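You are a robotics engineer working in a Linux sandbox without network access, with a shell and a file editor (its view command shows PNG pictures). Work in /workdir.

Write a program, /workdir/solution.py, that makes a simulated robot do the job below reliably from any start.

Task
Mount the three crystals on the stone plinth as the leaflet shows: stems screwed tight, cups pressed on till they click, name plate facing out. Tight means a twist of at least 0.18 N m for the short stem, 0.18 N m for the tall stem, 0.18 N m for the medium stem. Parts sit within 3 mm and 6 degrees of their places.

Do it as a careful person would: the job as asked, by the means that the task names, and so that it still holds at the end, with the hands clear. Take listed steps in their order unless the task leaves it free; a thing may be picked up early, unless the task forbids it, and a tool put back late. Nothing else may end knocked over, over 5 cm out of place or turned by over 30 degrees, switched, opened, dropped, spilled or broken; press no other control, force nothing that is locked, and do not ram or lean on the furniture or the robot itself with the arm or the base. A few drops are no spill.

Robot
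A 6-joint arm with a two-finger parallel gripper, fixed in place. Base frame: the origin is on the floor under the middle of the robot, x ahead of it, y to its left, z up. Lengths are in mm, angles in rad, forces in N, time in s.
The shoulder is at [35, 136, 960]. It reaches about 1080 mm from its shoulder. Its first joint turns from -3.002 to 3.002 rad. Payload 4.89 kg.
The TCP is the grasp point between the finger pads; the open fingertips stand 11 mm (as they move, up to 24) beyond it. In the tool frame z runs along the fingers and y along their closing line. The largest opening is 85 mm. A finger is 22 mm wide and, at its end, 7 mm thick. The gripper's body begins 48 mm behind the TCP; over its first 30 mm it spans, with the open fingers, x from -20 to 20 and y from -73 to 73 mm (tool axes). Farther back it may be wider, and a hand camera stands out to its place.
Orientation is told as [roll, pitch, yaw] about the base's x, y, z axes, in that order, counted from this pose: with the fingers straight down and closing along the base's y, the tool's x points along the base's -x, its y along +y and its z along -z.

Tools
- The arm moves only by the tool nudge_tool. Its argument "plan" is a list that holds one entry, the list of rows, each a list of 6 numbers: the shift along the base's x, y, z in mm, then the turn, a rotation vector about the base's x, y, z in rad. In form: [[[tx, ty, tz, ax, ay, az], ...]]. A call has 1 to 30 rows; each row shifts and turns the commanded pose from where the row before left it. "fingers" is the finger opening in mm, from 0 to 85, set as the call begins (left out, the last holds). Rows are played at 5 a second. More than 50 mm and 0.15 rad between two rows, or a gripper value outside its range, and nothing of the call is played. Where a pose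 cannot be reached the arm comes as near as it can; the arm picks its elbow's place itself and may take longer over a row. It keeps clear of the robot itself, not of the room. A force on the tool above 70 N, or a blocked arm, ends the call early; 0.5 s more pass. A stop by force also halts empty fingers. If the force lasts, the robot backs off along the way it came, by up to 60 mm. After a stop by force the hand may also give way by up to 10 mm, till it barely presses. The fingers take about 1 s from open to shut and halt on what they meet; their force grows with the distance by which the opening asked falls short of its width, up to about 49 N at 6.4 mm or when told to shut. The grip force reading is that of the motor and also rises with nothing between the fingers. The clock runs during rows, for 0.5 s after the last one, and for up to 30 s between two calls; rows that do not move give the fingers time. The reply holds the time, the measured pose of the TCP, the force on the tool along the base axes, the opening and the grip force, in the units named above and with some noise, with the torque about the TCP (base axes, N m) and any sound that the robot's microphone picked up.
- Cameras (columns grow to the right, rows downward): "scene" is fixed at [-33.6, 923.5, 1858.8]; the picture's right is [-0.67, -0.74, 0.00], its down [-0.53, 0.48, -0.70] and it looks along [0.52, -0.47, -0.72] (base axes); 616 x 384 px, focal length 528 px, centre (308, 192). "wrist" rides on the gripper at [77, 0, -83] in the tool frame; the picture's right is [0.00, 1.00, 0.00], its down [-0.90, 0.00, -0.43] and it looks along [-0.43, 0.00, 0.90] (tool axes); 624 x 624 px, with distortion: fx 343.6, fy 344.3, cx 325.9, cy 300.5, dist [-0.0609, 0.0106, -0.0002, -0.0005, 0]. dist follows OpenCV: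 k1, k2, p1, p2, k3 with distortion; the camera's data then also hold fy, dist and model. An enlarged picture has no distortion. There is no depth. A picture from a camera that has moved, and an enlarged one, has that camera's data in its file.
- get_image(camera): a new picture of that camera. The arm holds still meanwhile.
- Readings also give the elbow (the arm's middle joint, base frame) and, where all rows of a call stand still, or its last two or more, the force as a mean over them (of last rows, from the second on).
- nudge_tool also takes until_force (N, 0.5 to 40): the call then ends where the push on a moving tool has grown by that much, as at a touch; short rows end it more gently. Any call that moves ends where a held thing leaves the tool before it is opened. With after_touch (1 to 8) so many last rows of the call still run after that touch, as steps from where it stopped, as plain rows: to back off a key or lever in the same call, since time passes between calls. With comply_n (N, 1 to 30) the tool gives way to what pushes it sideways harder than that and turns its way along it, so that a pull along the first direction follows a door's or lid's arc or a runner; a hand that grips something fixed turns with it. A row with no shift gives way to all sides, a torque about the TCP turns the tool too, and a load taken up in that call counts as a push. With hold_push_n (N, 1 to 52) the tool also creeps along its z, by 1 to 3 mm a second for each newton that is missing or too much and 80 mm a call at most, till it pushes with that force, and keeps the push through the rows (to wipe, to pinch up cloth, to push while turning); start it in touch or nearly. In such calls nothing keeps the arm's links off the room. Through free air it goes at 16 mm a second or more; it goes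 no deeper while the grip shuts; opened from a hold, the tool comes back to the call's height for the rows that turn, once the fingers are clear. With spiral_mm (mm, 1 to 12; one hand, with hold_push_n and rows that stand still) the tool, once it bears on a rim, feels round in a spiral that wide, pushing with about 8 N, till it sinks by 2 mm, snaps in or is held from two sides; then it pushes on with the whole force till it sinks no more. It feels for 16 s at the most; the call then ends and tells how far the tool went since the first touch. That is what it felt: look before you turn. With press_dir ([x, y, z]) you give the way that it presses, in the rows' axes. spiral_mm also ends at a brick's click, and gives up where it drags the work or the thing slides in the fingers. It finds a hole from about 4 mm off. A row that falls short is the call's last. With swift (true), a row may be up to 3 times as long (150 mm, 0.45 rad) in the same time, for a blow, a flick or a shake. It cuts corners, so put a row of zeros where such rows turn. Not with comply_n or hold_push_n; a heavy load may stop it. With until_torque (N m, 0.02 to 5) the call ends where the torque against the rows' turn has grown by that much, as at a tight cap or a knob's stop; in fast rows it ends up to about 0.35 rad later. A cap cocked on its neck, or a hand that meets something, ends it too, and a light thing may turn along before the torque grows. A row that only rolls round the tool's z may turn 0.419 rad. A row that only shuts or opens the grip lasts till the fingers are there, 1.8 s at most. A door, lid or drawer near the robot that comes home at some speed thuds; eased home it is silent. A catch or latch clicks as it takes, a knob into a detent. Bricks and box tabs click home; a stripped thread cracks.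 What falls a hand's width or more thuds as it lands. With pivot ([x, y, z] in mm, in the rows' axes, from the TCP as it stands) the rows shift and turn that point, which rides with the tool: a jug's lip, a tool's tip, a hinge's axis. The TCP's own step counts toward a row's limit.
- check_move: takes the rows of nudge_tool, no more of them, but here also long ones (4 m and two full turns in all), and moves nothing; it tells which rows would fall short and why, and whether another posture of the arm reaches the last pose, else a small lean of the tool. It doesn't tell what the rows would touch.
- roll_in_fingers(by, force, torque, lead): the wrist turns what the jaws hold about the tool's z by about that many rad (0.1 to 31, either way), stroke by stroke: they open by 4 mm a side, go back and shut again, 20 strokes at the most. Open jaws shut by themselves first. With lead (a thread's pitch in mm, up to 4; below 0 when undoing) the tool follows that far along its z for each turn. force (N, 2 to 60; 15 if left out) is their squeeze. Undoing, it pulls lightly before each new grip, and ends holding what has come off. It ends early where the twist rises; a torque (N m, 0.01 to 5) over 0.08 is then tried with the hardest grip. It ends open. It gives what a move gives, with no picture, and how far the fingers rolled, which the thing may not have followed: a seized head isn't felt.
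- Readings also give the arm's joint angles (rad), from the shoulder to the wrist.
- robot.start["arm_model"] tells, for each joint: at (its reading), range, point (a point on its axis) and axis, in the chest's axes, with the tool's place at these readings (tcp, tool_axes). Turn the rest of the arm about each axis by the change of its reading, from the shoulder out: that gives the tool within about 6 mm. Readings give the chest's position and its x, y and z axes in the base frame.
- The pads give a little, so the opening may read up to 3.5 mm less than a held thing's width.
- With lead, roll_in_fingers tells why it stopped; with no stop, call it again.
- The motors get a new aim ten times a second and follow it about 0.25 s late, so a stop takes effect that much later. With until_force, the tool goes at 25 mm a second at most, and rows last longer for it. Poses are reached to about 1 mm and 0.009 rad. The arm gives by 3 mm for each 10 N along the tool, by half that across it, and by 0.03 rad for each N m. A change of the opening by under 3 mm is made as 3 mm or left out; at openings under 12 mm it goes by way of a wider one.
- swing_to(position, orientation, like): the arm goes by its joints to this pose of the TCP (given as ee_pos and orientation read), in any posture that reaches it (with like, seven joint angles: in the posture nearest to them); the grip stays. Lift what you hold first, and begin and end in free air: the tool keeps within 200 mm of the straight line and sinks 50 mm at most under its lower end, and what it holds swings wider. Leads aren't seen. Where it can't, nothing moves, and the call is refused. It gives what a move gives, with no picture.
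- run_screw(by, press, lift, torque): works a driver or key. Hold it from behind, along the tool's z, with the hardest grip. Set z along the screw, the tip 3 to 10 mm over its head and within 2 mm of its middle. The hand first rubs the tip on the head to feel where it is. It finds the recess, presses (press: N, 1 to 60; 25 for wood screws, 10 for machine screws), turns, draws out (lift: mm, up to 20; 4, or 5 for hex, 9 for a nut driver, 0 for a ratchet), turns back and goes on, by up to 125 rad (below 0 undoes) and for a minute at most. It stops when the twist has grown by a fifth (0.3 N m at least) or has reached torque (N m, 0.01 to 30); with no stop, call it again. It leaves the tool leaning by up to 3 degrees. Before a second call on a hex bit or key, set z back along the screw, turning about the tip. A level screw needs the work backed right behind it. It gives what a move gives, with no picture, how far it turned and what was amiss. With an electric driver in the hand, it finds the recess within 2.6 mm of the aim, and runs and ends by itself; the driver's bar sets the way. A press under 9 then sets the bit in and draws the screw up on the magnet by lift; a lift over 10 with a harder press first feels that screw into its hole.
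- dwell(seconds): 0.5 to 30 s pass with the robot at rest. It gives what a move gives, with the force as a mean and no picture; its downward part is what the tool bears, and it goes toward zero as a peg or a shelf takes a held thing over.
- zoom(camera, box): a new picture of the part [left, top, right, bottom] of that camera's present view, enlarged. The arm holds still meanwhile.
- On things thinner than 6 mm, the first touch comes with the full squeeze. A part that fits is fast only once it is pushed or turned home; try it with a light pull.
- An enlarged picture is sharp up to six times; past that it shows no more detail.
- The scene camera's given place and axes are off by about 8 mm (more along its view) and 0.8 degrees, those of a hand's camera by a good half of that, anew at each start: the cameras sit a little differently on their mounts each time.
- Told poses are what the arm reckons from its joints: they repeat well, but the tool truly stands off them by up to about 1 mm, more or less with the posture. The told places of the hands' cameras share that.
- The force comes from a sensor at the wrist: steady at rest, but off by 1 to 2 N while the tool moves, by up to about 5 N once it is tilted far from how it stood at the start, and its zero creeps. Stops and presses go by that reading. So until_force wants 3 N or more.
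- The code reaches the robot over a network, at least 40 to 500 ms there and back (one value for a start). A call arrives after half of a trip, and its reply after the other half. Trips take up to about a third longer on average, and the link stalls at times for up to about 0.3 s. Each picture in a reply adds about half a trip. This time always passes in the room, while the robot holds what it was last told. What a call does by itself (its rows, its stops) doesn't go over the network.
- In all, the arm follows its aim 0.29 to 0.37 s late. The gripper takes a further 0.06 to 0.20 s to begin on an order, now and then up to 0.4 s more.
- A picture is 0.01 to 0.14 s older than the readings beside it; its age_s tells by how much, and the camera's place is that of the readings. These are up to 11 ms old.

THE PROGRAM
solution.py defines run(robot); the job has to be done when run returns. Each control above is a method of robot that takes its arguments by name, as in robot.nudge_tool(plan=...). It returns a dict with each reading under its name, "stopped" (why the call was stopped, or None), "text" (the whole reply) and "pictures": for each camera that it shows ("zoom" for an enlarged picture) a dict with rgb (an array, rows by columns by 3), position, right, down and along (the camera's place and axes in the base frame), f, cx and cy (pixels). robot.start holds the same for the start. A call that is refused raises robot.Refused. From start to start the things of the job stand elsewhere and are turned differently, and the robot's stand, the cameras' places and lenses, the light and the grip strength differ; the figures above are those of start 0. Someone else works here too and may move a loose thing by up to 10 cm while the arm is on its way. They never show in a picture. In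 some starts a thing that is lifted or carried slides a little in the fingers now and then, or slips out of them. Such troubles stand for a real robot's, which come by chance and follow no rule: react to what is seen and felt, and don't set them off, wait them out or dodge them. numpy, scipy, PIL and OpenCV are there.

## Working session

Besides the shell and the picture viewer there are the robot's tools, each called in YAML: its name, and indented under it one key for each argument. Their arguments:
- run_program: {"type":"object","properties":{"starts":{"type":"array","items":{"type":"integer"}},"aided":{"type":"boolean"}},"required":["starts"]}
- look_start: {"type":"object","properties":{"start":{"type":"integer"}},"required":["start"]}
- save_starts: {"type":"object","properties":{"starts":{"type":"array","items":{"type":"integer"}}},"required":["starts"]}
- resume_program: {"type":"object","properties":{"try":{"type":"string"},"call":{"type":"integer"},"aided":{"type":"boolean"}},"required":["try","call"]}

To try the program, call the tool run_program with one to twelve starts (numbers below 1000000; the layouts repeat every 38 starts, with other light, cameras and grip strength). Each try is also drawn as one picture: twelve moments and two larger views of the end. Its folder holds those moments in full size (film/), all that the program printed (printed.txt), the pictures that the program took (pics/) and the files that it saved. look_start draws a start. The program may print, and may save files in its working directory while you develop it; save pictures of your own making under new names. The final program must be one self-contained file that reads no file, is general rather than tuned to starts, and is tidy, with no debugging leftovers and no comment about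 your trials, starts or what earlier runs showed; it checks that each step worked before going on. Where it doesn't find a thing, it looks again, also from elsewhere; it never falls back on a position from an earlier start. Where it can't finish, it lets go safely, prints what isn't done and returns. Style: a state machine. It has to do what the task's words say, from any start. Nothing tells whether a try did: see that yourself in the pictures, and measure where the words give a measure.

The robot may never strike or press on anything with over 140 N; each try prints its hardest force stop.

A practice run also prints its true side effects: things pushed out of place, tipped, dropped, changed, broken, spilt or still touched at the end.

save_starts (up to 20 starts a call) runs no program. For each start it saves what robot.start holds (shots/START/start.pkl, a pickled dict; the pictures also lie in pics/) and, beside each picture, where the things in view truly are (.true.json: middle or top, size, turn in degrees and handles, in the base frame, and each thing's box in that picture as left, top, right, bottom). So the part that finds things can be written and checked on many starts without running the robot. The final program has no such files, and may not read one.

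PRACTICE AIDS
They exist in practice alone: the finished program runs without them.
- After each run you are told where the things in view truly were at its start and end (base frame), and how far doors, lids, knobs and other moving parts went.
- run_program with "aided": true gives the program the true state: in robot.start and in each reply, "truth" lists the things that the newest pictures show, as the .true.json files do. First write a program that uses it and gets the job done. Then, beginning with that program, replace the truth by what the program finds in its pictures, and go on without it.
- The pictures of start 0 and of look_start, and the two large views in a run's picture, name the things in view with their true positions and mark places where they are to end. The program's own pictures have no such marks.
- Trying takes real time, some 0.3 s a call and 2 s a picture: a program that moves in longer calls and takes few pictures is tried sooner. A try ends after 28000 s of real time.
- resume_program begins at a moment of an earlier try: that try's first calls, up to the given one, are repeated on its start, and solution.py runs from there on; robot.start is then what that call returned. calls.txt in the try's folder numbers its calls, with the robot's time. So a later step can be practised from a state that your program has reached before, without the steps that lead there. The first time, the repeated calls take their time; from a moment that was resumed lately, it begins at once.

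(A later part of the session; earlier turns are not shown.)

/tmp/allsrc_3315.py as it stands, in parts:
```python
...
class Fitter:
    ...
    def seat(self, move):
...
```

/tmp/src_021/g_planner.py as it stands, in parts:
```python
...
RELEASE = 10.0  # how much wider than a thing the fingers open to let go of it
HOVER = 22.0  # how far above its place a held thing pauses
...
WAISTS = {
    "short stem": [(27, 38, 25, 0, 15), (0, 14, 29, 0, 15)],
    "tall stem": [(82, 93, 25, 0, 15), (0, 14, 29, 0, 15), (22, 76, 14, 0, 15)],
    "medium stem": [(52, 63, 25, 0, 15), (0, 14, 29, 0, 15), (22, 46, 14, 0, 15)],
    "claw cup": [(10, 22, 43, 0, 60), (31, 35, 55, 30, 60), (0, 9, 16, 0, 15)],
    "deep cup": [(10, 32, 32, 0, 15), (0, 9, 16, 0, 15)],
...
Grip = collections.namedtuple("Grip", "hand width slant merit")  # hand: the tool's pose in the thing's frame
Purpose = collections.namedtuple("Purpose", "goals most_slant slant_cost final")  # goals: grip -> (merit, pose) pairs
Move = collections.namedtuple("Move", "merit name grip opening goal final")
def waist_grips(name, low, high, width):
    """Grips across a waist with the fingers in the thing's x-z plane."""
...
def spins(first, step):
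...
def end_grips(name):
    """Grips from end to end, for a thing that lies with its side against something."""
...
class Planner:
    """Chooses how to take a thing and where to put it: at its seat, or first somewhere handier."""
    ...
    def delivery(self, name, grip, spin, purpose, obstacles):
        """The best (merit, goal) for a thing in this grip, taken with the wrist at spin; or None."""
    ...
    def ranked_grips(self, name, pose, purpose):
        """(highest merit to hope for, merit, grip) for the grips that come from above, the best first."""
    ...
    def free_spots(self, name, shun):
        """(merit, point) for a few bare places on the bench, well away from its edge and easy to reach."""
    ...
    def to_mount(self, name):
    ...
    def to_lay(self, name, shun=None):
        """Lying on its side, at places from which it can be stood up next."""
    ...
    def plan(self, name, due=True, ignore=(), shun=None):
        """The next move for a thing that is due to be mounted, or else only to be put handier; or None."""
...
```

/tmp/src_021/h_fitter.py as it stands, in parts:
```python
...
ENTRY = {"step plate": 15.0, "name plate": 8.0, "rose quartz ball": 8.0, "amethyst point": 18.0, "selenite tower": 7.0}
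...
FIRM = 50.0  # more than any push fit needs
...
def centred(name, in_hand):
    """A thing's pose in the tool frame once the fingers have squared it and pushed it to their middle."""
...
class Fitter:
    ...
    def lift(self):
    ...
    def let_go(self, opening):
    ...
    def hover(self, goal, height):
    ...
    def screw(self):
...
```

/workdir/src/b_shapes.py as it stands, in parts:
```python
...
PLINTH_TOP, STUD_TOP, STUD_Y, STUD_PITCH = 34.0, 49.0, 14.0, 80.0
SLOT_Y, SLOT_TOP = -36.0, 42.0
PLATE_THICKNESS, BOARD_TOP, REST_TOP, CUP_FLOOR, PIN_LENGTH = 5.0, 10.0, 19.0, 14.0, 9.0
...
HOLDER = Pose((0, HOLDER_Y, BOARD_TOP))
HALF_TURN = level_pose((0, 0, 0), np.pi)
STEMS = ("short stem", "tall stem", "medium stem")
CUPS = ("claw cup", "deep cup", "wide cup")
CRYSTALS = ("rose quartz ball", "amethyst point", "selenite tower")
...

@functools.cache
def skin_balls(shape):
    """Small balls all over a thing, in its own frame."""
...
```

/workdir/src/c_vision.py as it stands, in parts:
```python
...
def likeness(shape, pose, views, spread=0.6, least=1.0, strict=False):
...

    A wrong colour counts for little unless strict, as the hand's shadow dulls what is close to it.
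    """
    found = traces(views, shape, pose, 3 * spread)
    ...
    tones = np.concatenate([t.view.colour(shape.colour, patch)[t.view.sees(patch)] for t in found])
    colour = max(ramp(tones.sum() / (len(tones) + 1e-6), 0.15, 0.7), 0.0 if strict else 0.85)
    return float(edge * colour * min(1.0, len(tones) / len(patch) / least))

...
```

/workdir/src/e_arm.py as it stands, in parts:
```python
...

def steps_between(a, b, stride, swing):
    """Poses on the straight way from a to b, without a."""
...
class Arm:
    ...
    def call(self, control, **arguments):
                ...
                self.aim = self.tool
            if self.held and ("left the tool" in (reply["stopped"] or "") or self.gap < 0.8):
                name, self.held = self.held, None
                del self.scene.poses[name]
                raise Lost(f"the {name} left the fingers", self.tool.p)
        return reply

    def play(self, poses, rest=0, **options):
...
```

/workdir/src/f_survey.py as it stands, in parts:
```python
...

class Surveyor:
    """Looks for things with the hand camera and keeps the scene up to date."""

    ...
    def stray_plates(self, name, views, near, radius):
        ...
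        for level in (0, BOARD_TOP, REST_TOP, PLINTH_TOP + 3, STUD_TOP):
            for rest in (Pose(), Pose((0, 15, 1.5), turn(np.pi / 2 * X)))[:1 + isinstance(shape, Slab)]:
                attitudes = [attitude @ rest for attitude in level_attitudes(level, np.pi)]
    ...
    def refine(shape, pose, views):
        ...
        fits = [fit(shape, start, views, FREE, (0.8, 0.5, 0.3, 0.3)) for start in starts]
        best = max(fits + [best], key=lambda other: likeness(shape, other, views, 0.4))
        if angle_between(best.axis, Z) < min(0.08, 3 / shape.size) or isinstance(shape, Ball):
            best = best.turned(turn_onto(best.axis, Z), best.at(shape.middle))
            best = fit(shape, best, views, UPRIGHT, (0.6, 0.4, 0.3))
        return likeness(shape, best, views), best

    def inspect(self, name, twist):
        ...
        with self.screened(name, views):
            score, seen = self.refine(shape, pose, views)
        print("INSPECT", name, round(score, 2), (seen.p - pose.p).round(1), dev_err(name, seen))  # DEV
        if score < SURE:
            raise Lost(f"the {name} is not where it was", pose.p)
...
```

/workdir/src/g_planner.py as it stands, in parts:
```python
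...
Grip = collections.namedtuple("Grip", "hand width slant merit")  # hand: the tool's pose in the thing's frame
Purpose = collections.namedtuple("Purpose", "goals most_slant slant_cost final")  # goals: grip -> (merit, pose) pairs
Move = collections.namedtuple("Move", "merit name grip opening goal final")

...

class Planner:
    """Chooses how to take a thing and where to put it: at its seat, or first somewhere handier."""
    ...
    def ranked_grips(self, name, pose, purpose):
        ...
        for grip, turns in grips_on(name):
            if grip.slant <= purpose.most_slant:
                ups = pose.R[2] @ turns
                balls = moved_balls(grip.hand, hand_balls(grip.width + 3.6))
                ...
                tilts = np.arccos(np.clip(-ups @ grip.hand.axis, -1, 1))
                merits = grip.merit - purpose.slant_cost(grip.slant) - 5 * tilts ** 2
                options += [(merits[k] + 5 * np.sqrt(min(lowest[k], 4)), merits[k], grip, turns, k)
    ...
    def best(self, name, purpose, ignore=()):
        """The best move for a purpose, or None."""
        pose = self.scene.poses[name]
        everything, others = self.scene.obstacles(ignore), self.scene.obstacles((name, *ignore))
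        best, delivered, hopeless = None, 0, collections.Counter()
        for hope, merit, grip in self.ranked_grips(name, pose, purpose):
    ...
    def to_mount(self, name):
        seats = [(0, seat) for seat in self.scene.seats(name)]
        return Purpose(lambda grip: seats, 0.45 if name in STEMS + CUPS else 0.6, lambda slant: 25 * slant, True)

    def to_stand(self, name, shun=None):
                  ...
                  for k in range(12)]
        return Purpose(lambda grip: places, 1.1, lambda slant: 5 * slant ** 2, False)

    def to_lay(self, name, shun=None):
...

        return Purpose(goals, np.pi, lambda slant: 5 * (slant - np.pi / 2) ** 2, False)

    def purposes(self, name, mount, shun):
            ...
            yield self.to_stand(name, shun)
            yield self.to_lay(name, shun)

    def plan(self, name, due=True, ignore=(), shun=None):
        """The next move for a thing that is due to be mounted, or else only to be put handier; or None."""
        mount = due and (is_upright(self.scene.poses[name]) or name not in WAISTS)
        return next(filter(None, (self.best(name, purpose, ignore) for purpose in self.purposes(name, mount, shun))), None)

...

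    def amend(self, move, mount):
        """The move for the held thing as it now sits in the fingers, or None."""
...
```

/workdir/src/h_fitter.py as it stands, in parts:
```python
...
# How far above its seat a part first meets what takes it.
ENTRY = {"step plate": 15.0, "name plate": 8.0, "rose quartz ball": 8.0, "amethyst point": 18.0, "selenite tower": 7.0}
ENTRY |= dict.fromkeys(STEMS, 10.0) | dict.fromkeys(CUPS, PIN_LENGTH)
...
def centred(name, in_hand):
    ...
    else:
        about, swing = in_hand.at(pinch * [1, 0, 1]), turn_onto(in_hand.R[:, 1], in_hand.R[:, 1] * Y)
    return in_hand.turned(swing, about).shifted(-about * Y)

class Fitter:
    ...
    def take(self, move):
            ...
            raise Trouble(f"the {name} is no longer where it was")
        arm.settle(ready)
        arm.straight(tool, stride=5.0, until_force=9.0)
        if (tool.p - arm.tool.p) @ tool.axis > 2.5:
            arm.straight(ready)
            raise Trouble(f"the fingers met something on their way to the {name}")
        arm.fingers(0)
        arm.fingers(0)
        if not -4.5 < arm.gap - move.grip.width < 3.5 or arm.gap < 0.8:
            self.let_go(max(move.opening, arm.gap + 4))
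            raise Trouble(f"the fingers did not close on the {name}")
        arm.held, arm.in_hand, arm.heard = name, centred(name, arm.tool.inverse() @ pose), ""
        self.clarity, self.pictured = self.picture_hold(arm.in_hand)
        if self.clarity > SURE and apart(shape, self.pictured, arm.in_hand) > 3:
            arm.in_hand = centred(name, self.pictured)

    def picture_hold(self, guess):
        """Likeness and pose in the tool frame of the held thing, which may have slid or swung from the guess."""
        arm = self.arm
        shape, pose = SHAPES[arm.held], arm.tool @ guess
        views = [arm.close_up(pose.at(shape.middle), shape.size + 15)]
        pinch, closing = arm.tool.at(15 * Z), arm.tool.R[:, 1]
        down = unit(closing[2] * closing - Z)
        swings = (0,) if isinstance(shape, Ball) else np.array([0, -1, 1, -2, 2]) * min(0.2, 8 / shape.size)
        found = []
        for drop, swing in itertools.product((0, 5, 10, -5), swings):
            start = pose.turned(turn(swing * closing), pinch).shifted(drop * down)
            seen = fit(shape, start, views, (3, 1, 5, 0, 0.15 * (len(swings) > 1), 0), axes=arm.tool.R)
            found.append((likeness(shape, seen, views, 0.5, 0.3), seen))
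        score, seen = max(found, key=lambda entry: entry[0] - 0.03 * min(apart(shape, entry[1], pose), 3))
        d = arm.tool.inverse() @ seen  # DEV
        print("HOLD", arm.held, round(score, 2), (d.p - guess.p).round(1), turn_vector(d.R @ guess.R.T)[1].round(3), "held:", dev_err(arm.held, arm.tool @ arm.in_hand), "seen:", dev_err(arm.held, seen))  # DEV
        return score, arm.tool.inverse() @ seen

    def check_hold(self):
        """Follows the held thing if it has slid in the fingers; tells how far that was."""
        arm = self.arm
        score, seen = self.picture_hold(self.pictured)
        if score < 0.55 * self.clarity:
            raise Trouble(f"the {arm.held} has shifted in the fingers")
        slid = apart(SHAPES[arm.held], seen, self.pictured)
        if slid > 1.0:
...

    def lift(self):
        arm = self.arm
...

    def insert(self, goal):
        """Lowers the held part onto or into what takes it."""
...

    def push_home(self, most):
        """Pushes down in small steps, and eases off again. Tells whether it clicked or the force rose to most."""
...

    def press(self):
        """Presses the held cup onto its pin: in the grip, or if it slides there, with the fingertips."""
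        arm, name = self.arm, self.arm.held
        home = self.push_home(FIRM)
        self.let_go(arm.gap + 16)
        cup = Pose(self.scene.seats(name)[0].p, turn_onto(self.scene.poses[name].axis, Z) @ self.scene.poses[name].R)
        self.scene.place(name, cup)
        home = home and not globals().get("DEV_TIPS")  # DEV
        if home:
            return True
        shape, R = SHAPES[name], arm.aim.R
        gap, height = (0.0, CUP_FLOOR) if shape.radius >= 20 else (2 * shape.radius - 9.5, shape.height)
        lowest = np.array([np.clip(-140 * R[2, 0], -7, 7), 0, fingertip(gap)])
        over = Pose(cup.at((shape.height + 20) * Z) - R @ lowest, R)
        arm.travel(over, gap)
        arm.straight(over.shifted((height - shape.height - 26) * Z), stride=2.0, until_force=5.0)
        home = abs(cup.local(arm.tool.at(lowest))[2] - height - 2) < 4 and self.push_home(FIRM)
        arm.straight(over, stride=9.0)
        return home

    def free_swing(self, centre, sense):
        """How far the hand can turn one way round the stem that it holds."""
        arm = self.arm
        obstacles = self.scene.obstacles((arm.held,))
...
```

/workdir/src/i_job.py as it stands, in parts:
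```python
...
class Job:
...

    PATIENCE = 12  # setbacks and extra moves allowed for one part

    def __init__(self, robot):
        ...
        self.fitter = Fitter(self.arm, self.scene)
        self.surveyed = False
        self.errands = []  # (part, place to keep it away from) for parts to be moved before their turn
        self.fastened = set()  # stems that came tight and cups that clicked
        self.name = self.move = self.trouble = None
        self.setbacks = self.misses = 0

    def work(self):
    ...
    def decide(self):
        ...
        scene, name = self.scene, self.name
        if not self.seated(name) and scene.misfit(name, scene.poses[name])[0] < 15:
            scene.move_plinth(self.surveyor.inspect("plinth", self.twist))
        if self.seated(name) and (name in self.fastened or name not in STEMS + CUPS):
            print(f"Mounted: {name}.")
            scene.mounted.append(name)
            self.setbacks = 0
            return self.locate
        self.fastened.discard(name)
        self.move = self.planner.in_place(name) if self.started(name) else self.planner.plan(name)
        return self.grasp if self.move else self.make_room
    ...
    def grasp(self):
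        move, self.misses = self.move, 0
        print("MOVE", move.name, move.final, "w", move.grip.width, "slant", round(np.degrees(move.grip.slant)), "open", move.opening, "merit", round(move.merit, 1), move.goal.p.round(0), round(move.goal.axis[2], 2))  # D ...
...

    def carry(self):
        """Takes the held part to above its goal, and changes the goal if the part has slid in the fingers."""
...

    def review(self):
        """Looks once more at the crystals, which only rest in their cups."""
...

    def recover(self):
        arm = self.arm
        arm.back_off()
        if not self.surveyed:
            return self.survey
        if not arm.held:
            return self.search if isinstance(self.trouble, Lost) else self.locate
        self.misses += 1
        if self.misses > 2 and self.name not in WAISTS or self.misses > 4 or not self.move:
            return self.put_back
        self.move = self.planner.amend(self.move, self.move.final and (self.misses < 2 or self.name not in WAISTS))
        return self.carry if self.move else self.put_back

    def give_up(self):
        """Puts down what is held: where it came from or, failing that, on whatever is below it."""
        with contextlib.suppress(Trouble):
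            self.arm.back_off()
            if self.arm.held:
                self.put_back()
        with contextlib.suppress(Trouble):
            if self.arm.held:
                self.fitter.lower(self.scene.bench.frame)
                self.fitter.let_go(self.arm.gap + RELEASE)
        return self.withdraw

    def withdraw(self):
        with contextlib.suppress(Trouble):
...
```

View /tmp/a.png

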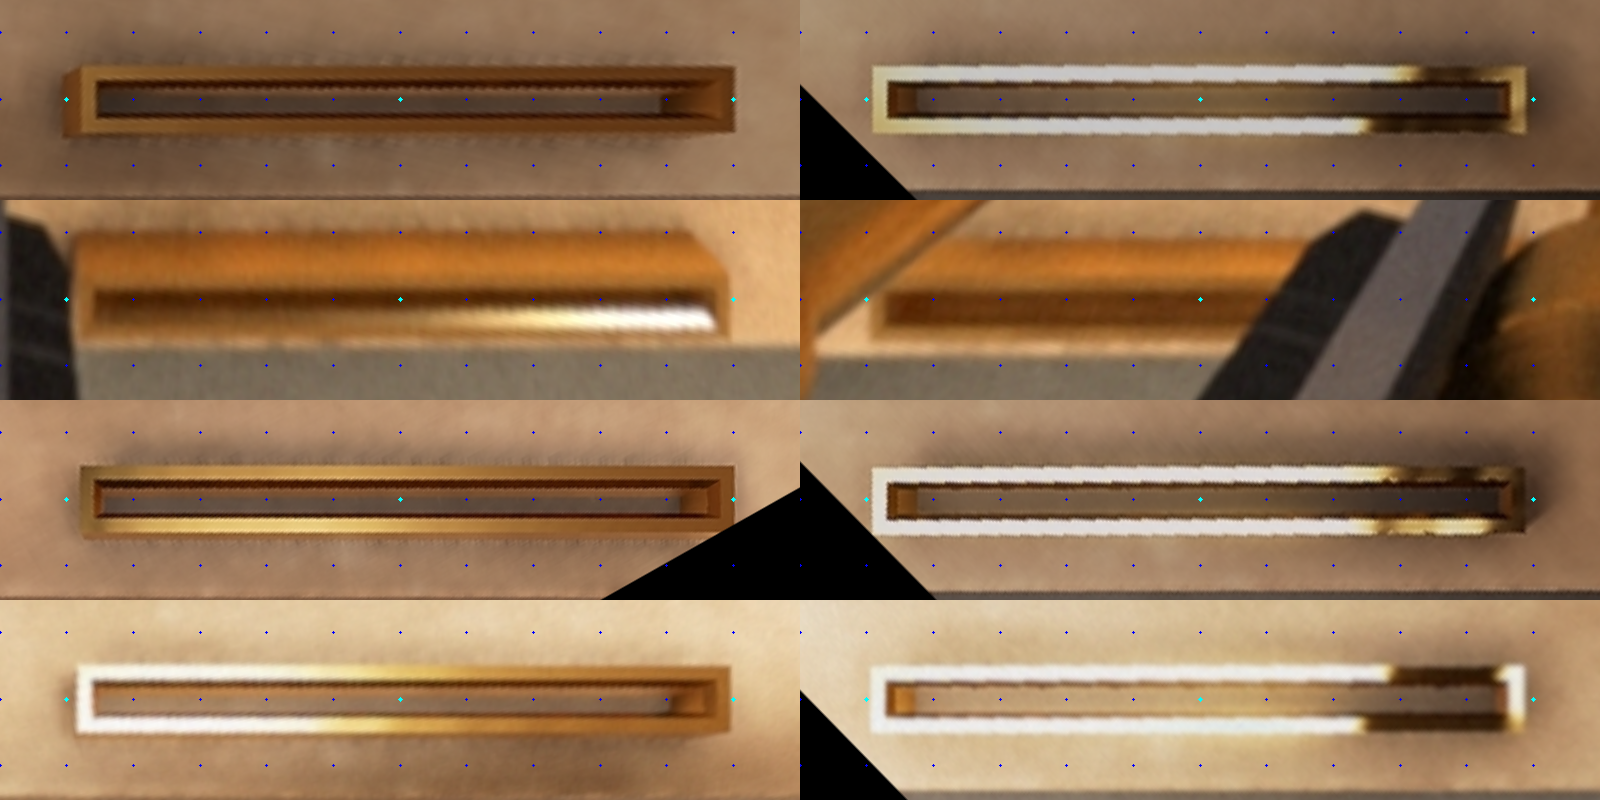

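```bash
cd /workdir && cat > /tmp/e.py <<'EOF'
exec(open('/workdir/dev/ed.py').read())
sub('b','SLOT_Y, SLOT_TOP = -36.0, 42.0','SLOT_Y, SLOT_TOP = -36.0, 44.0')
# ---------- survey
sub('f','''        best = max(fits + [best], key=lambda other: likeness(shape, other, views, 0.4))
''','''        best = max(fits + [best], key=lambda other: likeness(shape, other, views, 0.4))
        if flat and is_upright(pose):
            level = fit(shape, pose, views, UPRIGHT, (1.2, 0.8, 0.5, 0.3, 0.3))
            best = level if likeness(shape, level, views, 0.4) > 0.8 * likeness(shape, best, views, 0.4) else best
''')
sub('f','''class Surveyor:
''','''def lettering(pose, views, heights):
    """From 0 (blank) to 1: how plainly letters show at these heights on the name plate's front; 0.5 if out of sight."""
    points = pose.at([(x, -1.5, z) for z in heights for x in np.arange(-32, 32, 0.5)])
    found = []
    for view in views:
        seen = view.sees(points)
        if seen.mean() > 0.6 and unit(pose.local(view.camera.p))[1] < -0.25:
            light = sample(view.tones(), view.project(points))[:, 0].reshape(len(heights), -1)
            found.append(np.median(np.abs(light - ndimage.uniform_filter1d(light, 17)).ravel()[seen]))
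    print("INK", np.round(found, 3))  # DEV
    return ramp(np.mean(found), 0.03, 0.09) if found else 0.5


def right_way_round(pose, views):
    """Of the four poses that give the name plate the same outline, the one that agrees with its lettering."""
    flips = [pose.turned(turn(np.pi * axis), pose.at(15 * Z)) for axis in (np.zeros(3), *pose.R.T[::-1])]
    return max(flips, key=lambda flip: round(3 * lettering(flip, views, (21, 22.5, 24)) + lettering(flip, views, (15,)), 1))


class Surveyor:
''')
sub('f','''            score, seen = self.refine(shape, pose, views)
''','''            score, seen = self.refine(shape, pose, views)
            seen = right_way_round(seen, views) if name == "name plate" else seen
''')
# ---------- arm
sub('e','''            if self.held and ("left the tool" in (reply["stopped"] or "") or self.gap < 0.8):
                name, self.held = self.held, None
                del self.scene.poses[name]
                raise Lost(f"the {name} left the fingers", self.tool.p)
        return reply
''','''            if self.held and ("left the tool" in (reply["stopped"] or "") or self.gap < EMPTY):
                self._slipped()
        return reply

    def _slipped(self):
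        """Shuts the fingers to feel whether a thing that slipped is gone or has only slid."""
        name, self.held = self.held, None
        self.fingers(0, 3)
        if self.gap >= EMPTY:
            self.held = name
            raise Trouble(f"the {name} slid in the fingers")
        del self.scene.poses[name]
        raise Lost(f"the {name} left the fingers", self.tool.p)
''')
sub('e','''def steps_between(''','''EMPTY = 0.8  # shut fingers that read less than this hold nothing


def steps_between(''')
# ---------- planner
sub('g','''Purpose = collections.namedtuple("Purpose", "goals most_slant slant_cost final")  # goals: grip -> (merit, pose) pairs
''','''Purpose = collections.namedtuple("Purpose", "goals cost final")  # goals, cost: of a grip; goals as (merit, pose) pairs
''')
between('g','''@functools.cache
def grips_on(name):''','class Planner','''def plate_grips(width, slants, places, heights):
    """Grips across a plate's y, with the fingers' lowest corner at one of these heights in its frame."""
    for slant, x, height in itertools.product(np.radians(slants), places, heights):
        R = turn(slant * Y) @ FINGERS_DOWN
        tip = np.array([x, 0, height + 11 * abs(np.sin(slant))])
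        yield Grip(Pose(tip - fingertip(width) * R[:, 2], R), width, abs(slant),
                   12 - abs(x) * (0.05 + width / 200) - 0.4 * (tip[2] - heights[0]))


def name_plate_grips():
    """Grips on the faces, from the top edge or from an end, and on the long edges for when it lies flat."""
    yield from plate_grips(3, np.arange(-30, 31, 3.75), range(-36, 37, 6), (12.5, 16, 20))
    for side in (-1, 1):
        yield from plate_grips(3, side * np.arange(37.5, 68, 7.5), side * np.arange(-10, 35, 11), (11,))
        for grip in plate_grips(3, side * np.arange(75, 136, 7.5), (side * 28,), (4,)):
            yield grip._replace(merit=6.0)
    for grip in plate_grips(30, np.arange(-60, 61, 7.5), range(-24, 25, 12), (1.7, 3.0)):
        yield grip._replace(hand=LYING.inverse() @ grip.hand)
        yield grip._replace(hand=LYING.inverse() @ HALF_TURN @ grip.hand)


@functools.cache
def grips_on(name):
    """Pairs of a grip and the turns about the thing's axis that make more grips of it."""
    if name in WAISTS:
        kinds = [(waist_grips(name, low, high, width), first, step) for low, high, width, first, step in WAISTS[name]]
        return [(grip._replace(merit=grip.merit - first / 15), spins(first, step))
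                for grips, first, step in kinds + [(end_grips(name), 0, 15)] for grip in grips]
    grips = plate_grips(44, np.arange(-30, 31, 7.5), range(-60, 61, 12), (-2, 1.7, 3.0))
    return [(grip, spins(0, 180)) for grip in (grips if name == "step plate" else name_plate_grips())]


def within(most, cost):
    """A grip's cost by its slant, up to the most that will do."""
    return lambda grip: cost(grip.slant) if grip.slant <= most else np.inf


''')
sub('b','''HALF_TURN = level_pose((0, 0, 0), np.pi)
''','''HALF_TURN = level_pose((0, 0, 0), np.pi)
LYING = Pose((0, 15, 1.5), turn(np.pi / 2 * X))  # the name plate, flat with its middle over the origin
''')
sub('f','for rest in (Pose(), Pose((0, 15, 1.5), turn(np.pi / 2 * X)))[:1','for rest in (Pose(), LYING)[:1')
sub('g','''            if grip.slant <= purpose.most_slant:
''','''            if purpose.cost(grip) < np.inf:
''')
sub('g','purpose.slant_cost(grip.slant)','purpose.cost(grip)')
sub('g','''0.45 if name in STEMS + CUPS else 0.6, lambda slant: 25 * slant, True)''','''within(0.45 if name in STEMS + CUPS else 0.6, lambda slant: 25 * slant), True)''')
sub('g','''1.1, lambda slant: 5 * slant ** 2, False)''','''within(1.1, lambda slant: 5 * slant ** 2), False)''')
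sub('g','''Purpose(goals, np.pi, lambda slant: 5 * (slant - np.pi / 2) ** 2, False)
''','''Purpose(goals, lambda grip: 5 * (grip.slant - np.pi / 2) ** 2, False)

    def to_holder(self):
        """The name plate, upright in its holder."""
        place = self.scene.poses["crystal board"] @ HOLDER
        return Purpose(lambda grip: [(0, place), (-6, place @ HALF_TURN)], within(1.1, lambda slant: 5 * slant ** 2), False)

    def to_end(self):
        """The name plate, taken by its edges and stood on one end in its holder, so that its faces come free."""
        holder = self.scene.poses["crystal board"] @ HOLDER
        places = [holder @ facing @ Pose((x - 15 * side, 0, 45), turn(side * np.pi / 2 * Y))
                  for facing in (Pose(), HALF_TURN) for side in (-1, 1) for x in (0, -22, 22)]

        def cost(grip):
            tilt = np.arccos(abs(grip.hand.axis[0]))
            return 5 * tilt ** 2 if tilt < 1.1 else np.inf

        return Purpose(lambda grip: [(0, place) for place in places if (place @ grip.hand).axis[2] < 0], cost, False)

    def to_spread(self):
        """The name plate, flat on a free part of the bench and with one end toward the robot."""
        places = [(merit - 4 * abs(swing), level_pose(point, yaw_of(point) + swing) @ end @ LYING @ face)
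                  for merit, point in self.free_spots("name plate", None) for swing in (0, -0.5, 0.5)
                  for end in (Pose(), HALF_TURN) for face in (Pose(), HALF_TURN)]
        return Purpose(lambda grip: [entry for entry in places if (entry[1] @ grip.hand).axis[2] < 0],
                       lambda grip: 0.0 if grip.width > 20 else np.inf, False)
''')
sub('g','''            yield self.to_lay(name, shun)
''','''            yield self.to_lay(name, shun)
        elif name == "name plate" and "crystal board" in self.scene.poses:
            yield self.to_holder()
            yield self.to_end()
            yield self.to_spread()
''')
sub('g','''        mount = due and (is_upright(self.scene.poses[name]) or name not in WAISTS)
''','''        pose = self.scene.poses[name]
        mount = due and (is_upright(pose) if name in WAISTS else pose.axis[2] > 0.5)
''')
sub('g','''    def amend(self''','''    def pressing(self, name):
        """A move that sets the fingertips on a cup: shut on its floor or, if it is too narrow, apart on its rim."""
        shape, others = SHAPES[name], self.scene.obstacles((name,))
        gap, height = (0.0, CUP_FLOOR) if shape.radius >= 20 else (2 * shape.radius - 9.5, shape.height)
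        for slant in sorted(np.arange(-0.39, 0.4, 0.065), key=abs):
            R = turn(slant * Y) @ FINGERS_DOWN
            lowest = [np.clip(-140 * R[2, 0], -4, 4), 0, fingertip(gap)]
            grip = Grip(Pose(height * Z - R @ lowest, R), gap, abs(slant), 0)
            found = self.delivery(name, grip, self.arm.wrist()[2], self.to_mount(name), others)
            if found:
                return Move(found[0], name, grip, gap, found[1], True)
        return None

    def amend(self''')
# ---------- fitter
sub('h','"name plate": 8.0, "rose','"name plate": 10.0, "rose')
sub('h','''        about, swing = in_hand.at(pinch * [1, 0, 1]), turn_onto(in_hand.R[:, 1], in_hand.R[:, 1] * Y)
''','''        k = np.argmax(np.abs(in_hand.R[1]))
        pinch[k] = SHAPES[name].solids[0, k]
        about, swing = in_hand.at(pinch), turn_onto(in_hand.R[:, k], in_hand.R[:, k] * Y)
''')
between('h','''        arm.settle(ready)
''','    def lift(self)','''        arm.settle(ready)
        arm.straight(tool, stride=5.0, until_force=9.0)
        if (tool.p - arm.tool.p) @ tool.axis > 2.5:
            arm.straight(ready)
            raise Trouble(f"the fingers met something on their way to the {name}")
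        if isinstance(shape, Flat):
            self.reach_under(pose.at(skin_balls(shape)[:, :3]), move.grip.width)
        arm.fingers(0)
        arm.fingers(0)
        if not -4.5 < arm.gap - move.grip.width < 3.5 or arm.gap < EMPTY:
            self.let_go(max(move.opening, arm.gap + 4))
            raise Trouble(f"the fingers did not close on the {name}")
        arm.held, arm.in_hand, arm.heard = name, centred(name, arm.tool.inverse() @ pose), ""
        self.clarity, self.pictured = self.picture_hold(arm.in_hand, 10)
        if self.clarity > SURE and apart(shape, self.pictured, arm.in_hand) > 3:
            arm.in_hand = centred(name, self.pictured)

    def reach_under(self, skin, width):
        """Where a thin plate lies flat on something, feels down till the fingertips all but touch that."""
        arm = self.arm
        corners = arm.tool.at([(x, 0, fingertip(arm.gap)) for x in (-11, 11)])
        nearest = skin[np.argsort(np.linalg.norm(skin - corners.mean(0), axis=1))[:len(skin) // 4]]
        if -0.5 < corners[:, 2].min() - nearest[:, 2].min() < 5.5 and np.ptp(nearest[:, 2]) < 12:
            loose = arm.force[2]
            arm.straight(arm.aim.shifted(-6 * Z), stride=0.8, until_force=3.0)
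            arm.play([arm.aim.shifted((fingertip(width) - fingertip(arm.gap)) * Z / 2)], rest=2)
            for _ in range(6):
                print("UNDER", round(arm.force[2] - loose, 1), arm.tool.p.round(1))  # DEV
                if arm.force[2] - loose < 2.5:
                    break
                arm.play([arm.aim.shifted(0.25 * (arm.force[2] - loose) * Z)], rest=2)

    def picture_hold(self, guess, reach):
        """Likeness and pose in the tool frame of the held thing, which may have slid up to reach from the guess."""
        arm = self.arm
        shape, pose = SHAPES[arm.held], arm.tool @ guess
        views = [arm.close_up(pose.at(shape.middle), shape.size + reach + 5)]
        views[0].screens = self.scene.screens(arm.held)
        pinch, closing = arm.tool.at(15 * Z), arm.tool.R[:, 1]
        down = unit(closing[2] * closing - Z)
        swivel = 0.0 if isinstance(shape, Ball) else min(0.2, 8 / shape.size)

        def fitted(start, give, spreads):
            seen = fit(shape, start, views, give * np.array([3, 1, 5, 0, swivel, 0]), spreads, arm.tool.R)
            return likeness(shape, seen, views, 0.5, 0.3), seen

        stayed = fitted(pose, 0.12, (1.2, 0.8, 0.5, 0.3))
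        swings = np.unique(swivel * np.arange(-reach // 5, reach // 5 + 1))
        slid = max((fitted(pose.turned(turn(swing * closing), pinch).shifted(drop * down), 1.0, (2.5, 1.5, 0.9, 0.5, 0.3))
                    for drop in range(-5, reach + 1, 5) for swing in swings),
                   key=lambda entry: entry[0] - 0.004 * apart(shape, entry[1], pose))
        score, seen = stayed if stayed[0] > 0.75 * slid[0] else slid
        print("HOLD", arm.held, "stay", round(stayed[0], 2), round(apart(shape, stayed[1], pose), 1), "slid", round(slid[0], 2), round(apart(shape, slid[1], pose), 1), "held:", dev_err(arm.held, arm.tool @ arm.in_hand), "seen:", dev_err(arm.held, seen))  # DEV
        return score, arm.tool.inverse() @ seen

    def check_hold(self):
        """Follows the held thing if it has slid in the fingers; tells how far that was, or inf if it is not made out."""
        arm = self.arm
        score, seen = self.picture_hold(self.pictured, 10)
        if score < 0.7 * self.clarity:
            score, seen = self.picture_hold(self.pictured, 35)
        if score < 0.5 * self.clarity:
            return np.inf
        slid = apart(SHAPES[arm.held], seen, self.pictured)
        if slid > 1.2:
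            arm.in_hand = centred(arm.held, seen @ self.pictured.inverse() @ arm.in_hand)
            self.pictured = seen
        return slid

''')
between('h','    def insert(self, goal):','    def push_home','''    def slot_in(self, goal):
        """Lowers the held name plate into a slot; where it lands on the rim, tries to either side."""
        for aside in (0, 1.2, -1.2, 2.4, -2.4, 3.6, -3.6):
            there = goal.shifted(aside * goal.R[:, 1])
            self.hover(there, ENTRY["name plate"] + 4)
            if self.lower(there) < 4.5:
                return
        raise Trouble("the name plate did not go in")

    def insert(self, goal):
        """Lowers the held part onto or into what takes it."""
        name = self.arm.held
        self.hover(goal, ENTRY[name] + 5)
        left = self.lower(goal, 6.0 if name == "step plate" else 4.0)
        if left < -3.5:
            raise Trouble(f"nothing took the {name}")
        inside = 7.5 if name in STEMS else 3.5 if name in CUPS else min(ENTRY[name] / 2, 4.5)
        if left > inside and name != "rose quartz ball":
            self.feel_in(8.0)
            print("FELT", name, round(self.above(goal), 1))  # DEV
            if self.above(goal) > inside:
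                raise Trouble(f"the {name} did not go in")

''')
between('h','    def press(self):','    def free_swing','''    def press(self):
        """Presses the held cup onto its pin and lets go. Tells whether it went home before it slid in the grip."""
        arm, name = self.arm, self.arm.held
        home = self.push_home(FIRM)
        self.let_go(arm.gap + 16)
        cup = self.scene.poses[name]
        self.scene.place(name, Pose(self.scene.seats(name)[0].p, turn_onto(cup.axis, Z) @ cup.R))
        return home

    def press_with_tips(self, move):
        """Presses a cup that sits on its pin with the fingertips. Tells whether it went home."""
        arm, tool = self.arm, move.goal @ move.grip.hand
        over = tool.shifted(2 * HOVER * Z)
        arm.travel(over, move.opening)
        arm.settle(over)
        arm.heard = ""
        arm.straight(arm.aim.shifted(-(2 * HOVER + 5) * Z), stride=2.0, until_force=5.0)
        print("TIPS", (arm.tool.p - tool.p).round(1))  # DEV
        home = -2.5 < arm.tool.p[2] - tool.p[2] < 8 and self.push_home(FIRM)
        arm.straight(over, stride=9.0)
        return home

''')
# ---------- job
sub('i','PATIENCE = 12 ','PATIENCE = 20 ')
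sub('i','''        self.surveyed = False
''','''        self.surveyed = False
        self.plinth_fresh = False  # whether the plinth was measured anew for the due part
''')
sub('i','''        if not self.seated(name) and scene.misfit(name, scene.poses[name])[0] < 15:
            scene.move_plinth(self.surveyor.inspect("plinth", self.twist))
''','''        if not self.seated(name) and (self.misses or scene.misfit(name, scene.poses[name])[0] < 15):
            self.surveyor.remeasure_plinth(self.twist)
            self.plinth_fresh, self.misses = True, 0
''')
sub('i','''            self.setbacks = 0
            return self.locate
        self.fastened.discard(name)
''','''            self.plinth_fresh, self.setbacks, self.misses = False, 0, 0
            return self.locate
        self.fastened.discard(name)
        if name in CUPS and self.started(name):
            return self.press
''')
between('i','    def carry(self):','    def review(self)','''    def redirect(self, mount):
        """Chooses a goal for the held part as it now sits in the fingers."""
        slid = apart(SHAPES[self.name], self.arm.in_hand, self.move.grip.hand.inverse())
        move = self.planner.amend(self.move, mount and self.move.final and (slid < 6 or self.name not in STEMS + CUPS))
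        self.move = move or self.move
        return self.carry if move else self.put_back

    def carry(self):
        """Takes the held part to above its goal and sees that it has not slid in the fingers."""
        arm, name, move = self.arm, self.name, self.move
        if apart(SHAPES[name], arm.in_hand, move.grip.hand.inverse()) > 3:
            return self.redirect(True)
        height = HOVER + ENTRY[name] * (move.final or name == "name plate")
        arm.travel((move.goal @ arm.in_hand.inverse()).shifted(height * Z))
        if self.fitter.check_hold() > 3:
            raise Trouble(f"the {name} slid in the fingers")
        return self.insert if move.final else self.set_down

    def set_down(self):
        goal = self.move.goal
        if self.name == "name plate" and abs(goal.R[2, 1]) < 0.5:
            self.fitter.slot_in(goal)
        else:
            self.fitter.hover(goal, 10.0)
            left = self.fitter.lower(goal.shifted(-4 * Z)) - 4
            if left > 4 and self.fitter.check_hold() < 3:
                self.scene.mark(goal.p + left * Z)
                raise Trouble(f"something is under the {self.name}")
        self.fitter.let_go(self.arm.gap + RELEASE + 3)
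        if self.errands:
            self.errands.pop(0)
        else:
            self.setbacks += 1
        return self.locate if self.setbacks <= self.PATIENCE else self.give_up

    def put_back(self):
        """Returns the held part to where it was taken from."""
        arm, place = self.arm, self.scene.poses[self.arm.held]
        arm.travel((place @ arm.in_hand.inverse()).shifted(HOVER * Z))
        self.fitter.lower(place)
        self.fitter.let_go(arm.gap + 6)
        raise Trouble(f"the {self.name} had to be put back")

    def shed(self):
        """Lays the held part down by touch alone: at a free place or, failing that, right below."""
        arm, name = self.arm, self.arm.held
        for _, point in self.planner.free_spots(name, None):
            with contextlib.suppress(Trouble):
                arm.travel(arm.kinematics.posed(point + (2 * SHAPES[name].size + 40) * Z, arm.wrist()))
                break
        if arm.held:
            arm.straight(arm.aim.shifted((self.scene.bench.level - arm.aim.p[2]) * Z), stride=3.0, until_force=4.0)
            self.fitter.let_go(arm.gap + RELEASE + 3)
        raise Lost(f"the {name} had to be laid down", arm.tool.p)

    def insert(self):
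        """Sees that the plinth is where it was, and lowers the held part to its seat."""
        self.misses += 1
        if not self.plinth_fresh and not self.surveyor.plinth_in_place():
            raise Trouble("the plinth is not where it was")
        (self.fitter.slot_in if self.name == "name plate" else self.fitter.insert)(self.move.goal)
        self.misses = 0
        return self.fasten if self.name in STEMS + CUPS else self.release

    def fasten(self):
        home = self.fitter.screw() if self.name in STEMS else self.fitter.press()
        home = home and not (globals().get("DEV_TIPS") and self.name in CUPS)  # DEV
        if not home:
            raise Trouble(f"the {self.name} is not fast yet")
        self.fastened.add(self.name)
        return self.locate

    def press(self):
        move = self.planner.pressing(self.name)
        if not (move and self.fitter.press_with_tips(move)):
            raise Trouble(f"the {self.name} could not be pressed home")
        self.fastened.add(self.name)
        return self.locate

    def release(self):
        self.fitter.let_go(self.arm.gap + RELEASE)
        self.scene.place(self.name, self.move.goal)
        self.setbacks += 1
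        return self.locate if self.setbacks <= self.PATIENCE + 1 else self.give_up

''')
between('i','    def recover(self):','    def withdraw(self)','''    def recover(self):
        """Gets clear after a setback. A held part that missed its seat is set down, to be measured anew."""
        arm = self.arm
        arm.back_off()
        if not self.surveyed:
            return self.survey
        if not arm.held:
            return self.search if isinstance(self.trouble, Lost) else self.locate
        self.stumbles += 1
        if self.stumbles > 4 or self.fitter.check_hold() == np.inf:
            return self.shed
        return self.redirect(not self.misses)

    def give_up(self):
        """Lets go of what is held, as gently as it can."""
        with contextlib.suppress(Trouble):
            self.arm.back_off()
            if self.arm.held:
                self.shed()
        with contextlib.suppress(Trouble):
            if self.arm.held:
                self.fitter.let_go(self.arm.gap + RELEASE)
        return self.withdraw

''')
sub('i','''        self.setbacks = self.misses = 0
''','''        self.setbacks = 0  # with the due part
        self.stumbles = 0  # setbacks since it was last taken
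        self.misses = 0  # tries at its seat that failed since the plinth was measured
''')
sub('i','move, self.misses = self.move, 0','move, self.stumbles = self.move, 0')
EOF
python /tmp/e.py && python build.py dev && export OMP_NUM_THREADS=1 OPENBLAS_NUM_THREADS=1 && cat > /tmp/t.py <<'EOF'
exec(open('/workdir/dev/off.py').read())
n='name plate';sh=SHAPES[n]
for run in ('021_start20','021_start13','021_start14'):
    for J,V in itertools.islice(inspections(run,n),3):
        p=J.scene.poses[n]
        with J.surveyor.screened(n,V):
            s,q=J.surveyor.refine(sh,p,V)
            print(run,round(s,2),dev_err(n,p),'->',dev_err(n,q))
            for h in ((21,22.5,24),(15,),(14,),(27.5,28)): lettering(q,V,h)
EOF
timeout 500 python /tmp/t.py | tr '\n' ' ' | sed 's/021_/\n/g'; grep -h "g[0-9]\.[0-9]/4[0-9]" runs/021_start20/log.txt | tail -12 | cut -c1-170 | head -5
```

```text
start20 0.91 err[-0.1,-0.5,-0.1] tilt 0/0 yaw-0.1 -> err[0.1,-0.5,-0.9] tilt 0/0 yaw-0.2 INK [0.27 0.34] INK [0.2  0.28] INK [0.19 0.24] INK [0.01 0.01] 
start20 0.76 err[0.1,0.3,-0.1] tilt 0/0 yaw-0.3 -> err[-0.2,-0.0,-0.3] tilt 0/0 yaw-0.5 INK [0.38] INK [0.36] INK [0.28] INK [0.01] 
start20 0.52 err[-8.8,-2.9,35.5] tilt 10/67 yaw+0.9 -> err[-14.5,-6.3,27.2] tilt 4/67 yaw-1.1 INK [0.01] INK [0.01] INK [0.01] INK [0.02] 
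start13 0.8 err[0.2,-0.6,-0.2] tilt 0/0 yaw+0.6 -> err[0.4,-0.5,-0.3] tilt 0/0 yaw+0.8 INK [0.39 0.41] INK [0.2  0.17] INK [0.25 0.24] INK [0.02 0.02] 
start13 0.78 err[-1.7,1.4,0.3] tilt 11/0 yaw+0.6 -> err[0.2,-0.5,-0.1] tilt 0/0 yaw+0.7 INK [0.42 0.39] INK [0.17 0.21] INK [0.23 0.24] INK [0.02 0.05] 
start13 0.71 err[-1.9,1.5,0.6] tilt 11/0 yaw+0.8 -> err[-0.7,1.0,0.0] tilt 7/0 yaw+0.6 INK [0.41 0.31] INK [0.22 0.03] INK [0.05 0.02] INK [0.03 0.02] 
start14 0.91 err[-0.7,0.5,-2.1] tilt 0/0 yaw+0.4 -> err[-0.6,0.3,-1.7] tilt 0/0 yaw+0.4 INK [0.31 0.35] INK [0.15 0.38] INK [0.15 0.28] INK [0.01 0.02] 
start14 0.91 err[-1.8,0.3,-1.6] tilt 5/0 yaw+0.4 -> err[-0.4,0.3,-1.8] tilt 0/0 yaw+0.4 INK [0.34 0.22 0.31] INK [0.26 0.14 0.3 ] INK [0.23 0.15 0.25] INK [0.01 0.01 0.01] 
start14 0.85 err[-1.6,0.4,-1.7] tilt 5/0 yaw+0.4 -> err[-2.4,0.7,-1.8] tilt 7/0 yaw+0.5 INK [0.04 0.33 0.08] INK [0.03 0.26 0.02] INK [0.04 0.03 0.02] INK [0.04 0.02 0.01] #627 t1290 fingers<take<grasp 1 fingers=0.0| [765.6,-52.9,788.8] [-0.136,0.131,-1.590] F[1.2,-1.2,0.2] M[0.17,0.18,-0.04] g2.6/41 
#628 t1291 fingers<take<grasp 1 fingers=0.0| [765.6,-52.9,788.8] [-0.136,0.131,-1.592] F[1.2,-1.1,0.3] M[0.14,0.14,-0.05] g2.6/41 
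#630 t1293 lift<grasp 5 until_force=16.0| [765.6,-52.9,812.7] [-0.136,0.130,-1.590] F[0.7,-1.8,-1.5] M[0.24,0.11,-0.05] g2.6/40 
#631 t1298 travel<carry 21 | [735.3,158.8,843.9] [0.000,0.138,-1.227] F[0.6,-1.2,-0.6] M[0.13,0.10,-0.01] g2.6/41 
#634 t1300 hover<insert<insert 5 | [735.3,157.5,826.6] [0.004,0.161,-1.227] F[1.0,-1.5,-1.0] M[0.19,0.17,0.01] g2.6/40 
```

```bash
cd /workdir && cat > /tmp/e.py <<'EOF'
exec(open('/workdir/dev/ed.py').read())
sub('f','''        if flat and is_upright(pose):
            level = fit(shape, pose, views, UPRIGHT, (1.2, 0.8, 0.5, 0.3, 0.3))
''','''        if flat and angle_between(best.axis, Z) < 0.2:
            level = best.turned(turn_onto(best.axis, Z), best.at(2 * shape.solids[0, :3]))
            level = fit(shape, level, views, UPRIGHT, (0.8, 0.5, 0.3, 0.3))
''')
sub('f','ramp(np.mean(found), 0.03, 0.09)','ramp(np.mean(found), 0.05, 0.15)')
sub('c','''    A wrong colour counts for little unless strict, as the hand's shadow dulls what is close to it.
''','''    Its colour must be right too; for pale things only if strict, as the hand's shadow dulls them from close by.
''')
sub('c','''    colour = max(ramp(tones.sum() / (len(tones) + 1e-6), 0.15, 0.7), 0.0 if strict else 0.85)
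''','''    excused = shape.colour in ("white", "stone", "pink") and not strict
    colour = max(ramp(tones.sum() / (len(tones) + 1e-6), 0.15, 0.7), 0.85 * excused)
''')
EOF
python /tmp/e.py && python build.py dev && export OMP_NUM_THREADS=1 OPENBLAS_NUM_THREADS=1 && timeout 500 python /tmp/t.py | grep -v INK; cat > /tmp/t2.py <<'EOF'
exec(open('/workdir/dev/off.py').read())
n='name plate';sh=SHAPES[n]
def show(m,t): return 'none' if m is None else '%s w%d sl%d x%d h%d op%d m%.0f (%.0fs)'%('MOUNT' if m.final else 'end' if abs(m.goal.R[2,0])>.9 else 'holder' if m.goal.axis[2]>.9 else 'flat',m.grip.width,np.degrees(m.grip.slant),*m.grip.hand.at(fingertip(m.grip.width)*Z)[::2],m.opening,m.merit,time.time()-t)
rng=np.random.default_rng(0)
for f in sorted(glob.glob('scenes/*.pkl')):
    st=os.path.basename(f)[:-4]; sc,arm=load_scene(st); P=Planner(arm,sc); sc.clutter=sc.clutter[:0]
    for k in list(SEATS)[:-1]: sc.poses[k]=sc.seats(k)[0]; sc.mounted.append(k)
    t=time.time(); out=[show(P.plan(n),t)]
    a,b=sc.poses[n].p,sc.seats(n)[0].p
    while True:
        p=a+rng.random()*(b-a)+rng.normal(0,40,3); p[2]=sc.bench.level
        q=level_pose(p,rng.random()*6.3)@LYING
        if sc.free_round(q.at(sh.patch),n).min()>12: break
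    sc.poses[n]=q
    for _ in range(5):
        t=time.time(); m=P.plan(n); out.append(show(m,t))
        if not m or m.final: break
        sc.poses[n]=m.goal
    print(st,' | '.join(out),flush=True)
EOF
timeout 500 python /tmp/t2.py
```

```text
021_start20 0.92 err[-0.1,-0.5,-0.1] tilt 0/0 yaw-0.1 -> err[0.1,-0.5,-0.9] tilt 0/0 yaw-0.2
021_start20 0.75 err[0.1,0.3,-0.1] tilt 0/0 yaw-0.3 -> err[-0.2,-0.0,-0.3] tilt 0/0 yaw-0.5
021_start20 0.08 err[-8.8,-2.9,35.5] tilt 10/67 yaw+0.9 -> err[-8.6,-3.4,37.8] tilt 13/67 yaw+0.4
021_start13 0.8 err[0.2,-0.6,-0.2] tilt 0/0 yaw+0.6 -> err[0.4,-0.5,-0.3] tilt 0/0 yaw+0.8
021_start13 0.78 err[-1.7,1.4,0.3] tilt 11/0 yaw+0.6 -> err[0.3,-0.4,-0.1] tilt 0/0 yaw+0.7
021_start13 0.82 err[-1.9,1.5,0.6] tilt 11/0 yaw+0.8 -> err[0.4,-0.4,-0.2] tilt 0/0 yaw+0.8
021_start14 0.91 err[-0.7,0.5,-2.1] tilt 0/0 yaw+0.4 -> err[-0.6,0.3,-1.7] tilt 0/0 yaw+0.4
021_start14 0.91 err[-1.8,0.3,-1.6] tilt 5/0 yaw+0.4 -> err[-0.4,0.3,-1.8] tilt 0/0 yaw+0.4
021_start14 0.9 err[-1.6,0.4,-1.7] tilt 5/0 yaw+0.4 -> err[-0.6,0.5,-1.8] tilt 0/0 yaw+0.4
0 MOUNT w3 sl7 x24 h13 op19 m6 (3s) | none
10 MOUNT w3 sl7 x-24 h13 op19 m5 (2s) | flat w30 sl0 x0 h15 op46 m18 (1s) | end w30 sl37 x0 h15 op46 m8 (1s) | end w3 sl90 x28 h15 op19 m15 (0s) | end w3 sl90 x28 h15 op19 m15 (0s) | end w3 sl90 x28 h15 op19 m15 (0s)
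11 MOUNT w3 sl7 x-24 h13 op19 m6 (2s) | end w30 sl29 x0 h15 op46 m9 (1s) | end w3 sl67 x1 h21 op19 m16 (0s) | end w3 sl67 x1 h21 op19 m16 (0s) | end w3 sl67 x1 h21 op19 m16 (0s) | end w3 sl67 x1 h21 op19 m16 (0s)
12 MOUNT w3 sl7 x24 h13 op19 m6 (2s) | end w30 sl29 x0 h15 op46 m9 (1s) | end w3 sl67 x1 h21 op19 m16 (1s) | end w3 sl67 x1 h21 op19 m16 (1s) | end w3 sl67 x1 h21 op19 m16 (1s) | end w3 sl67 x1 h21 op19 m16 (1s)
13 MOUNT w3 sl7 x-24 h13 op19 m4 (2s) | flat w30 sl0 x0 h15 op46 m19 (1s) | end w30 sl29 x0 h15 op46 m9 (1s) | holder w3 sl45 x10 h18 op19 m5 (1s) | MOUNT w3 sl7 x-24 h13 op19 m4 (2s)
14 MOUNT w3 sl7 x24 h13 op19 m6 (3s) | end w30 sl29 x0 h15 op46 m10 (2s) | end w3 sl67 x1 h21 op19 m15 (0s) | end w3 sl67 x1 h21 op19 m15 (0s) | end w3 sl67 x1 h21 op19 m15 (0s) | end w3 sl67 x1 h21 op19 m15 (0s)
19 MOUNT w3 sl7 x-24 h13 op19 m6 (2s) | end w30 sl29 x0 h15 op46 m11 (1s) | end w3 sl90 x-28 h15 op19 m15 (1s) | end w3 sl90 x-28 h15 op19 m15 (1s) | end w3 sl90 x-28 h15 op19 m15 (1s) | end w3 sl90 x-28 h15 op19 m15 (1s)
20 MOUNT w3 sl7 x24 h13 op19 m6 (3s) | none
21 MOUNT w3 sl7 x24 h13 op19 m6 (3s) | flat w30 sl0 x0 h15 op46 m18 (1s) | end w30 sl29 x0 h15 op46 m9 (1s) | end w3 sl67 x1 h21 op19 m16 (0s) | end w3 sl67 x1 h21 op19 m16 (0s) | end w3 sl67 x1 h21 op19 m16 (0s)
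30 MOUNT w3 sl7 x-24 h13 op19 m6 (3s) | end w30 sl29 x0 h15 op33 m2 (0s) | end w3 sl67 x-1 h21 op19 m16 (1s) | end w3 sl67 x-1 h21 op19 m16 (1s) | end w3 sl67 x-1 h21 op19 m16 (1s) | end w3 sl67 x-1 h21 op19 m16 (1s)
36 MOUNT w3 sl7 x-24 h13 op19 m4 (5s) | flat w30 sl0 x0 h15 op46 m18 (1s) | end w30 sl29 x24 h15 op46 m4 (1s) | end w3 sl90 x28 h15 op19 m15 (0s) | end w3 sl90 x28 h15 op19 m15 (0s) | end w3 sl90 x28 h15 op19 m15 (0s)
37 MOUNT w3 sl7 x24 h13 op19 m6 (3s) | none
8 MOUNT w3 sl7 x24 h13 op19 m6 (2s) | flat w30 sl0 x0 h15 op46 m18 (1s) | end w30 sl29 x0 h15 op46 m9 (1s) | end w3 sl67 x-1 h21 op19 m16 (1s) | end w3 sl67 x-1 h21 op19 m16 (1s) | end w3 sl67 x-1 h21 op19 m16 (1s)
```

```bash
cd /workdir && export OMP_NUM_THREADS=1 OPENBLAS_NUM_THREADS=1; python - <<'EOF'
s=open('/tmp/t2.py').read()
i=s.index("    t=time.time(); out=")
open('/tmp/t3.py','w').write(s[:i]+'''    a,b=sc.poses[n].p,sc.seats(n)[0].p
    while True:
        p=a+rng.random()*(b-a)+rng.normal(0,40,3); p[2]=sc.bench.level
        q=level_pose(p,rng.random()*6.3)@LYING
        if sc.free_round(q.at(sh.patch),n).min()>12: break
    class J: pass
    J.arm,J.scene=arm,sc
    if st in ('0','20','37'):
        print(st,'flat at',sc.poses['plinth'].local(q.p).round(),why(J,q@LYING.inverse()@Pose((0,0,26),FINGERS_DOWN),34,ignore=(n,)))
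    holder=sc.poses['crystal board']@HOLDER; out=[]
    for facing in (Pose(),HALF_TURN):
        for side in (-1,1):
            sc.poses[n]=q=holder@facing@Pose((-15*side,0,45),turn(side*np.pi/2*Y)); t=time.time()
            out.append('%+.0f '%q.axis[1]+show(P.best(n,P.to_holder()),t))
            if side==1:
                g=[g for _,_,g in P.ranked_grips(n,q,P.to_holder())][0]; out.append(str(why(J,q@g.hand,10,ignore=(n,))[0]))
    print(st,' | '.join(out),flush=True)
''')
EOF
timeout 500 python /tmp/t3.py
```

```text
0 flat at [65. 61.  1.] [(-16.2, 'wide cup', 'hand'), (-14.1, 'medium stem', 'hand')]
0 +1 none | -1 none | u | -1 none | +1 none | u
10 +1 holder w3 sl45 x-10 h18 op19 m-1 (0s) | -1 none | u | -1 none | +1 holder w3 sl45 x10 h18 op19 m5 (0s) | u
11 +1 none | -1 none | u | -1 none | +1 none | u
12 +1 none | -1 none | (27.6, 'crystal board', 'fingers') | -1 none | +1 none | (27.6, 'crystal board', 'fingers')
13 +1 none | -1 none | u | -1 none | +1 none | u
14 +1 none | -1 none | u | -1 none | +1 none | u
19 +1 none | -1 none | (13.6, 'leaflet', 'hand') | -1 none | +1 none | (13.6, 'leaflet', 'hand')
20 flat at [ 53. -61.   1.] [(-7.4, 'plinth', 'fingers'), (-6.2, 'plinth', 'hand')]
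20 +1 none | -1 none | u | -1 none | +1 none | u
21 +1 none | -1 none | u | -1 none | +1 none | u
30 +1 none | -1 none | u | -1 none | +1 none | u
36 +1 none | -1 none | u | -1 none | +1 none | u
37 flat at [252. 155.   1.] [(-7.6, 'leaflet', 'hand'), (-7.6, 'other leaflet', 'hand')]
37 +1 none | -1 none | u | -1 none | +1 none | u
8 +1 none | -1 none | u | -1 none | +1 none | u
```

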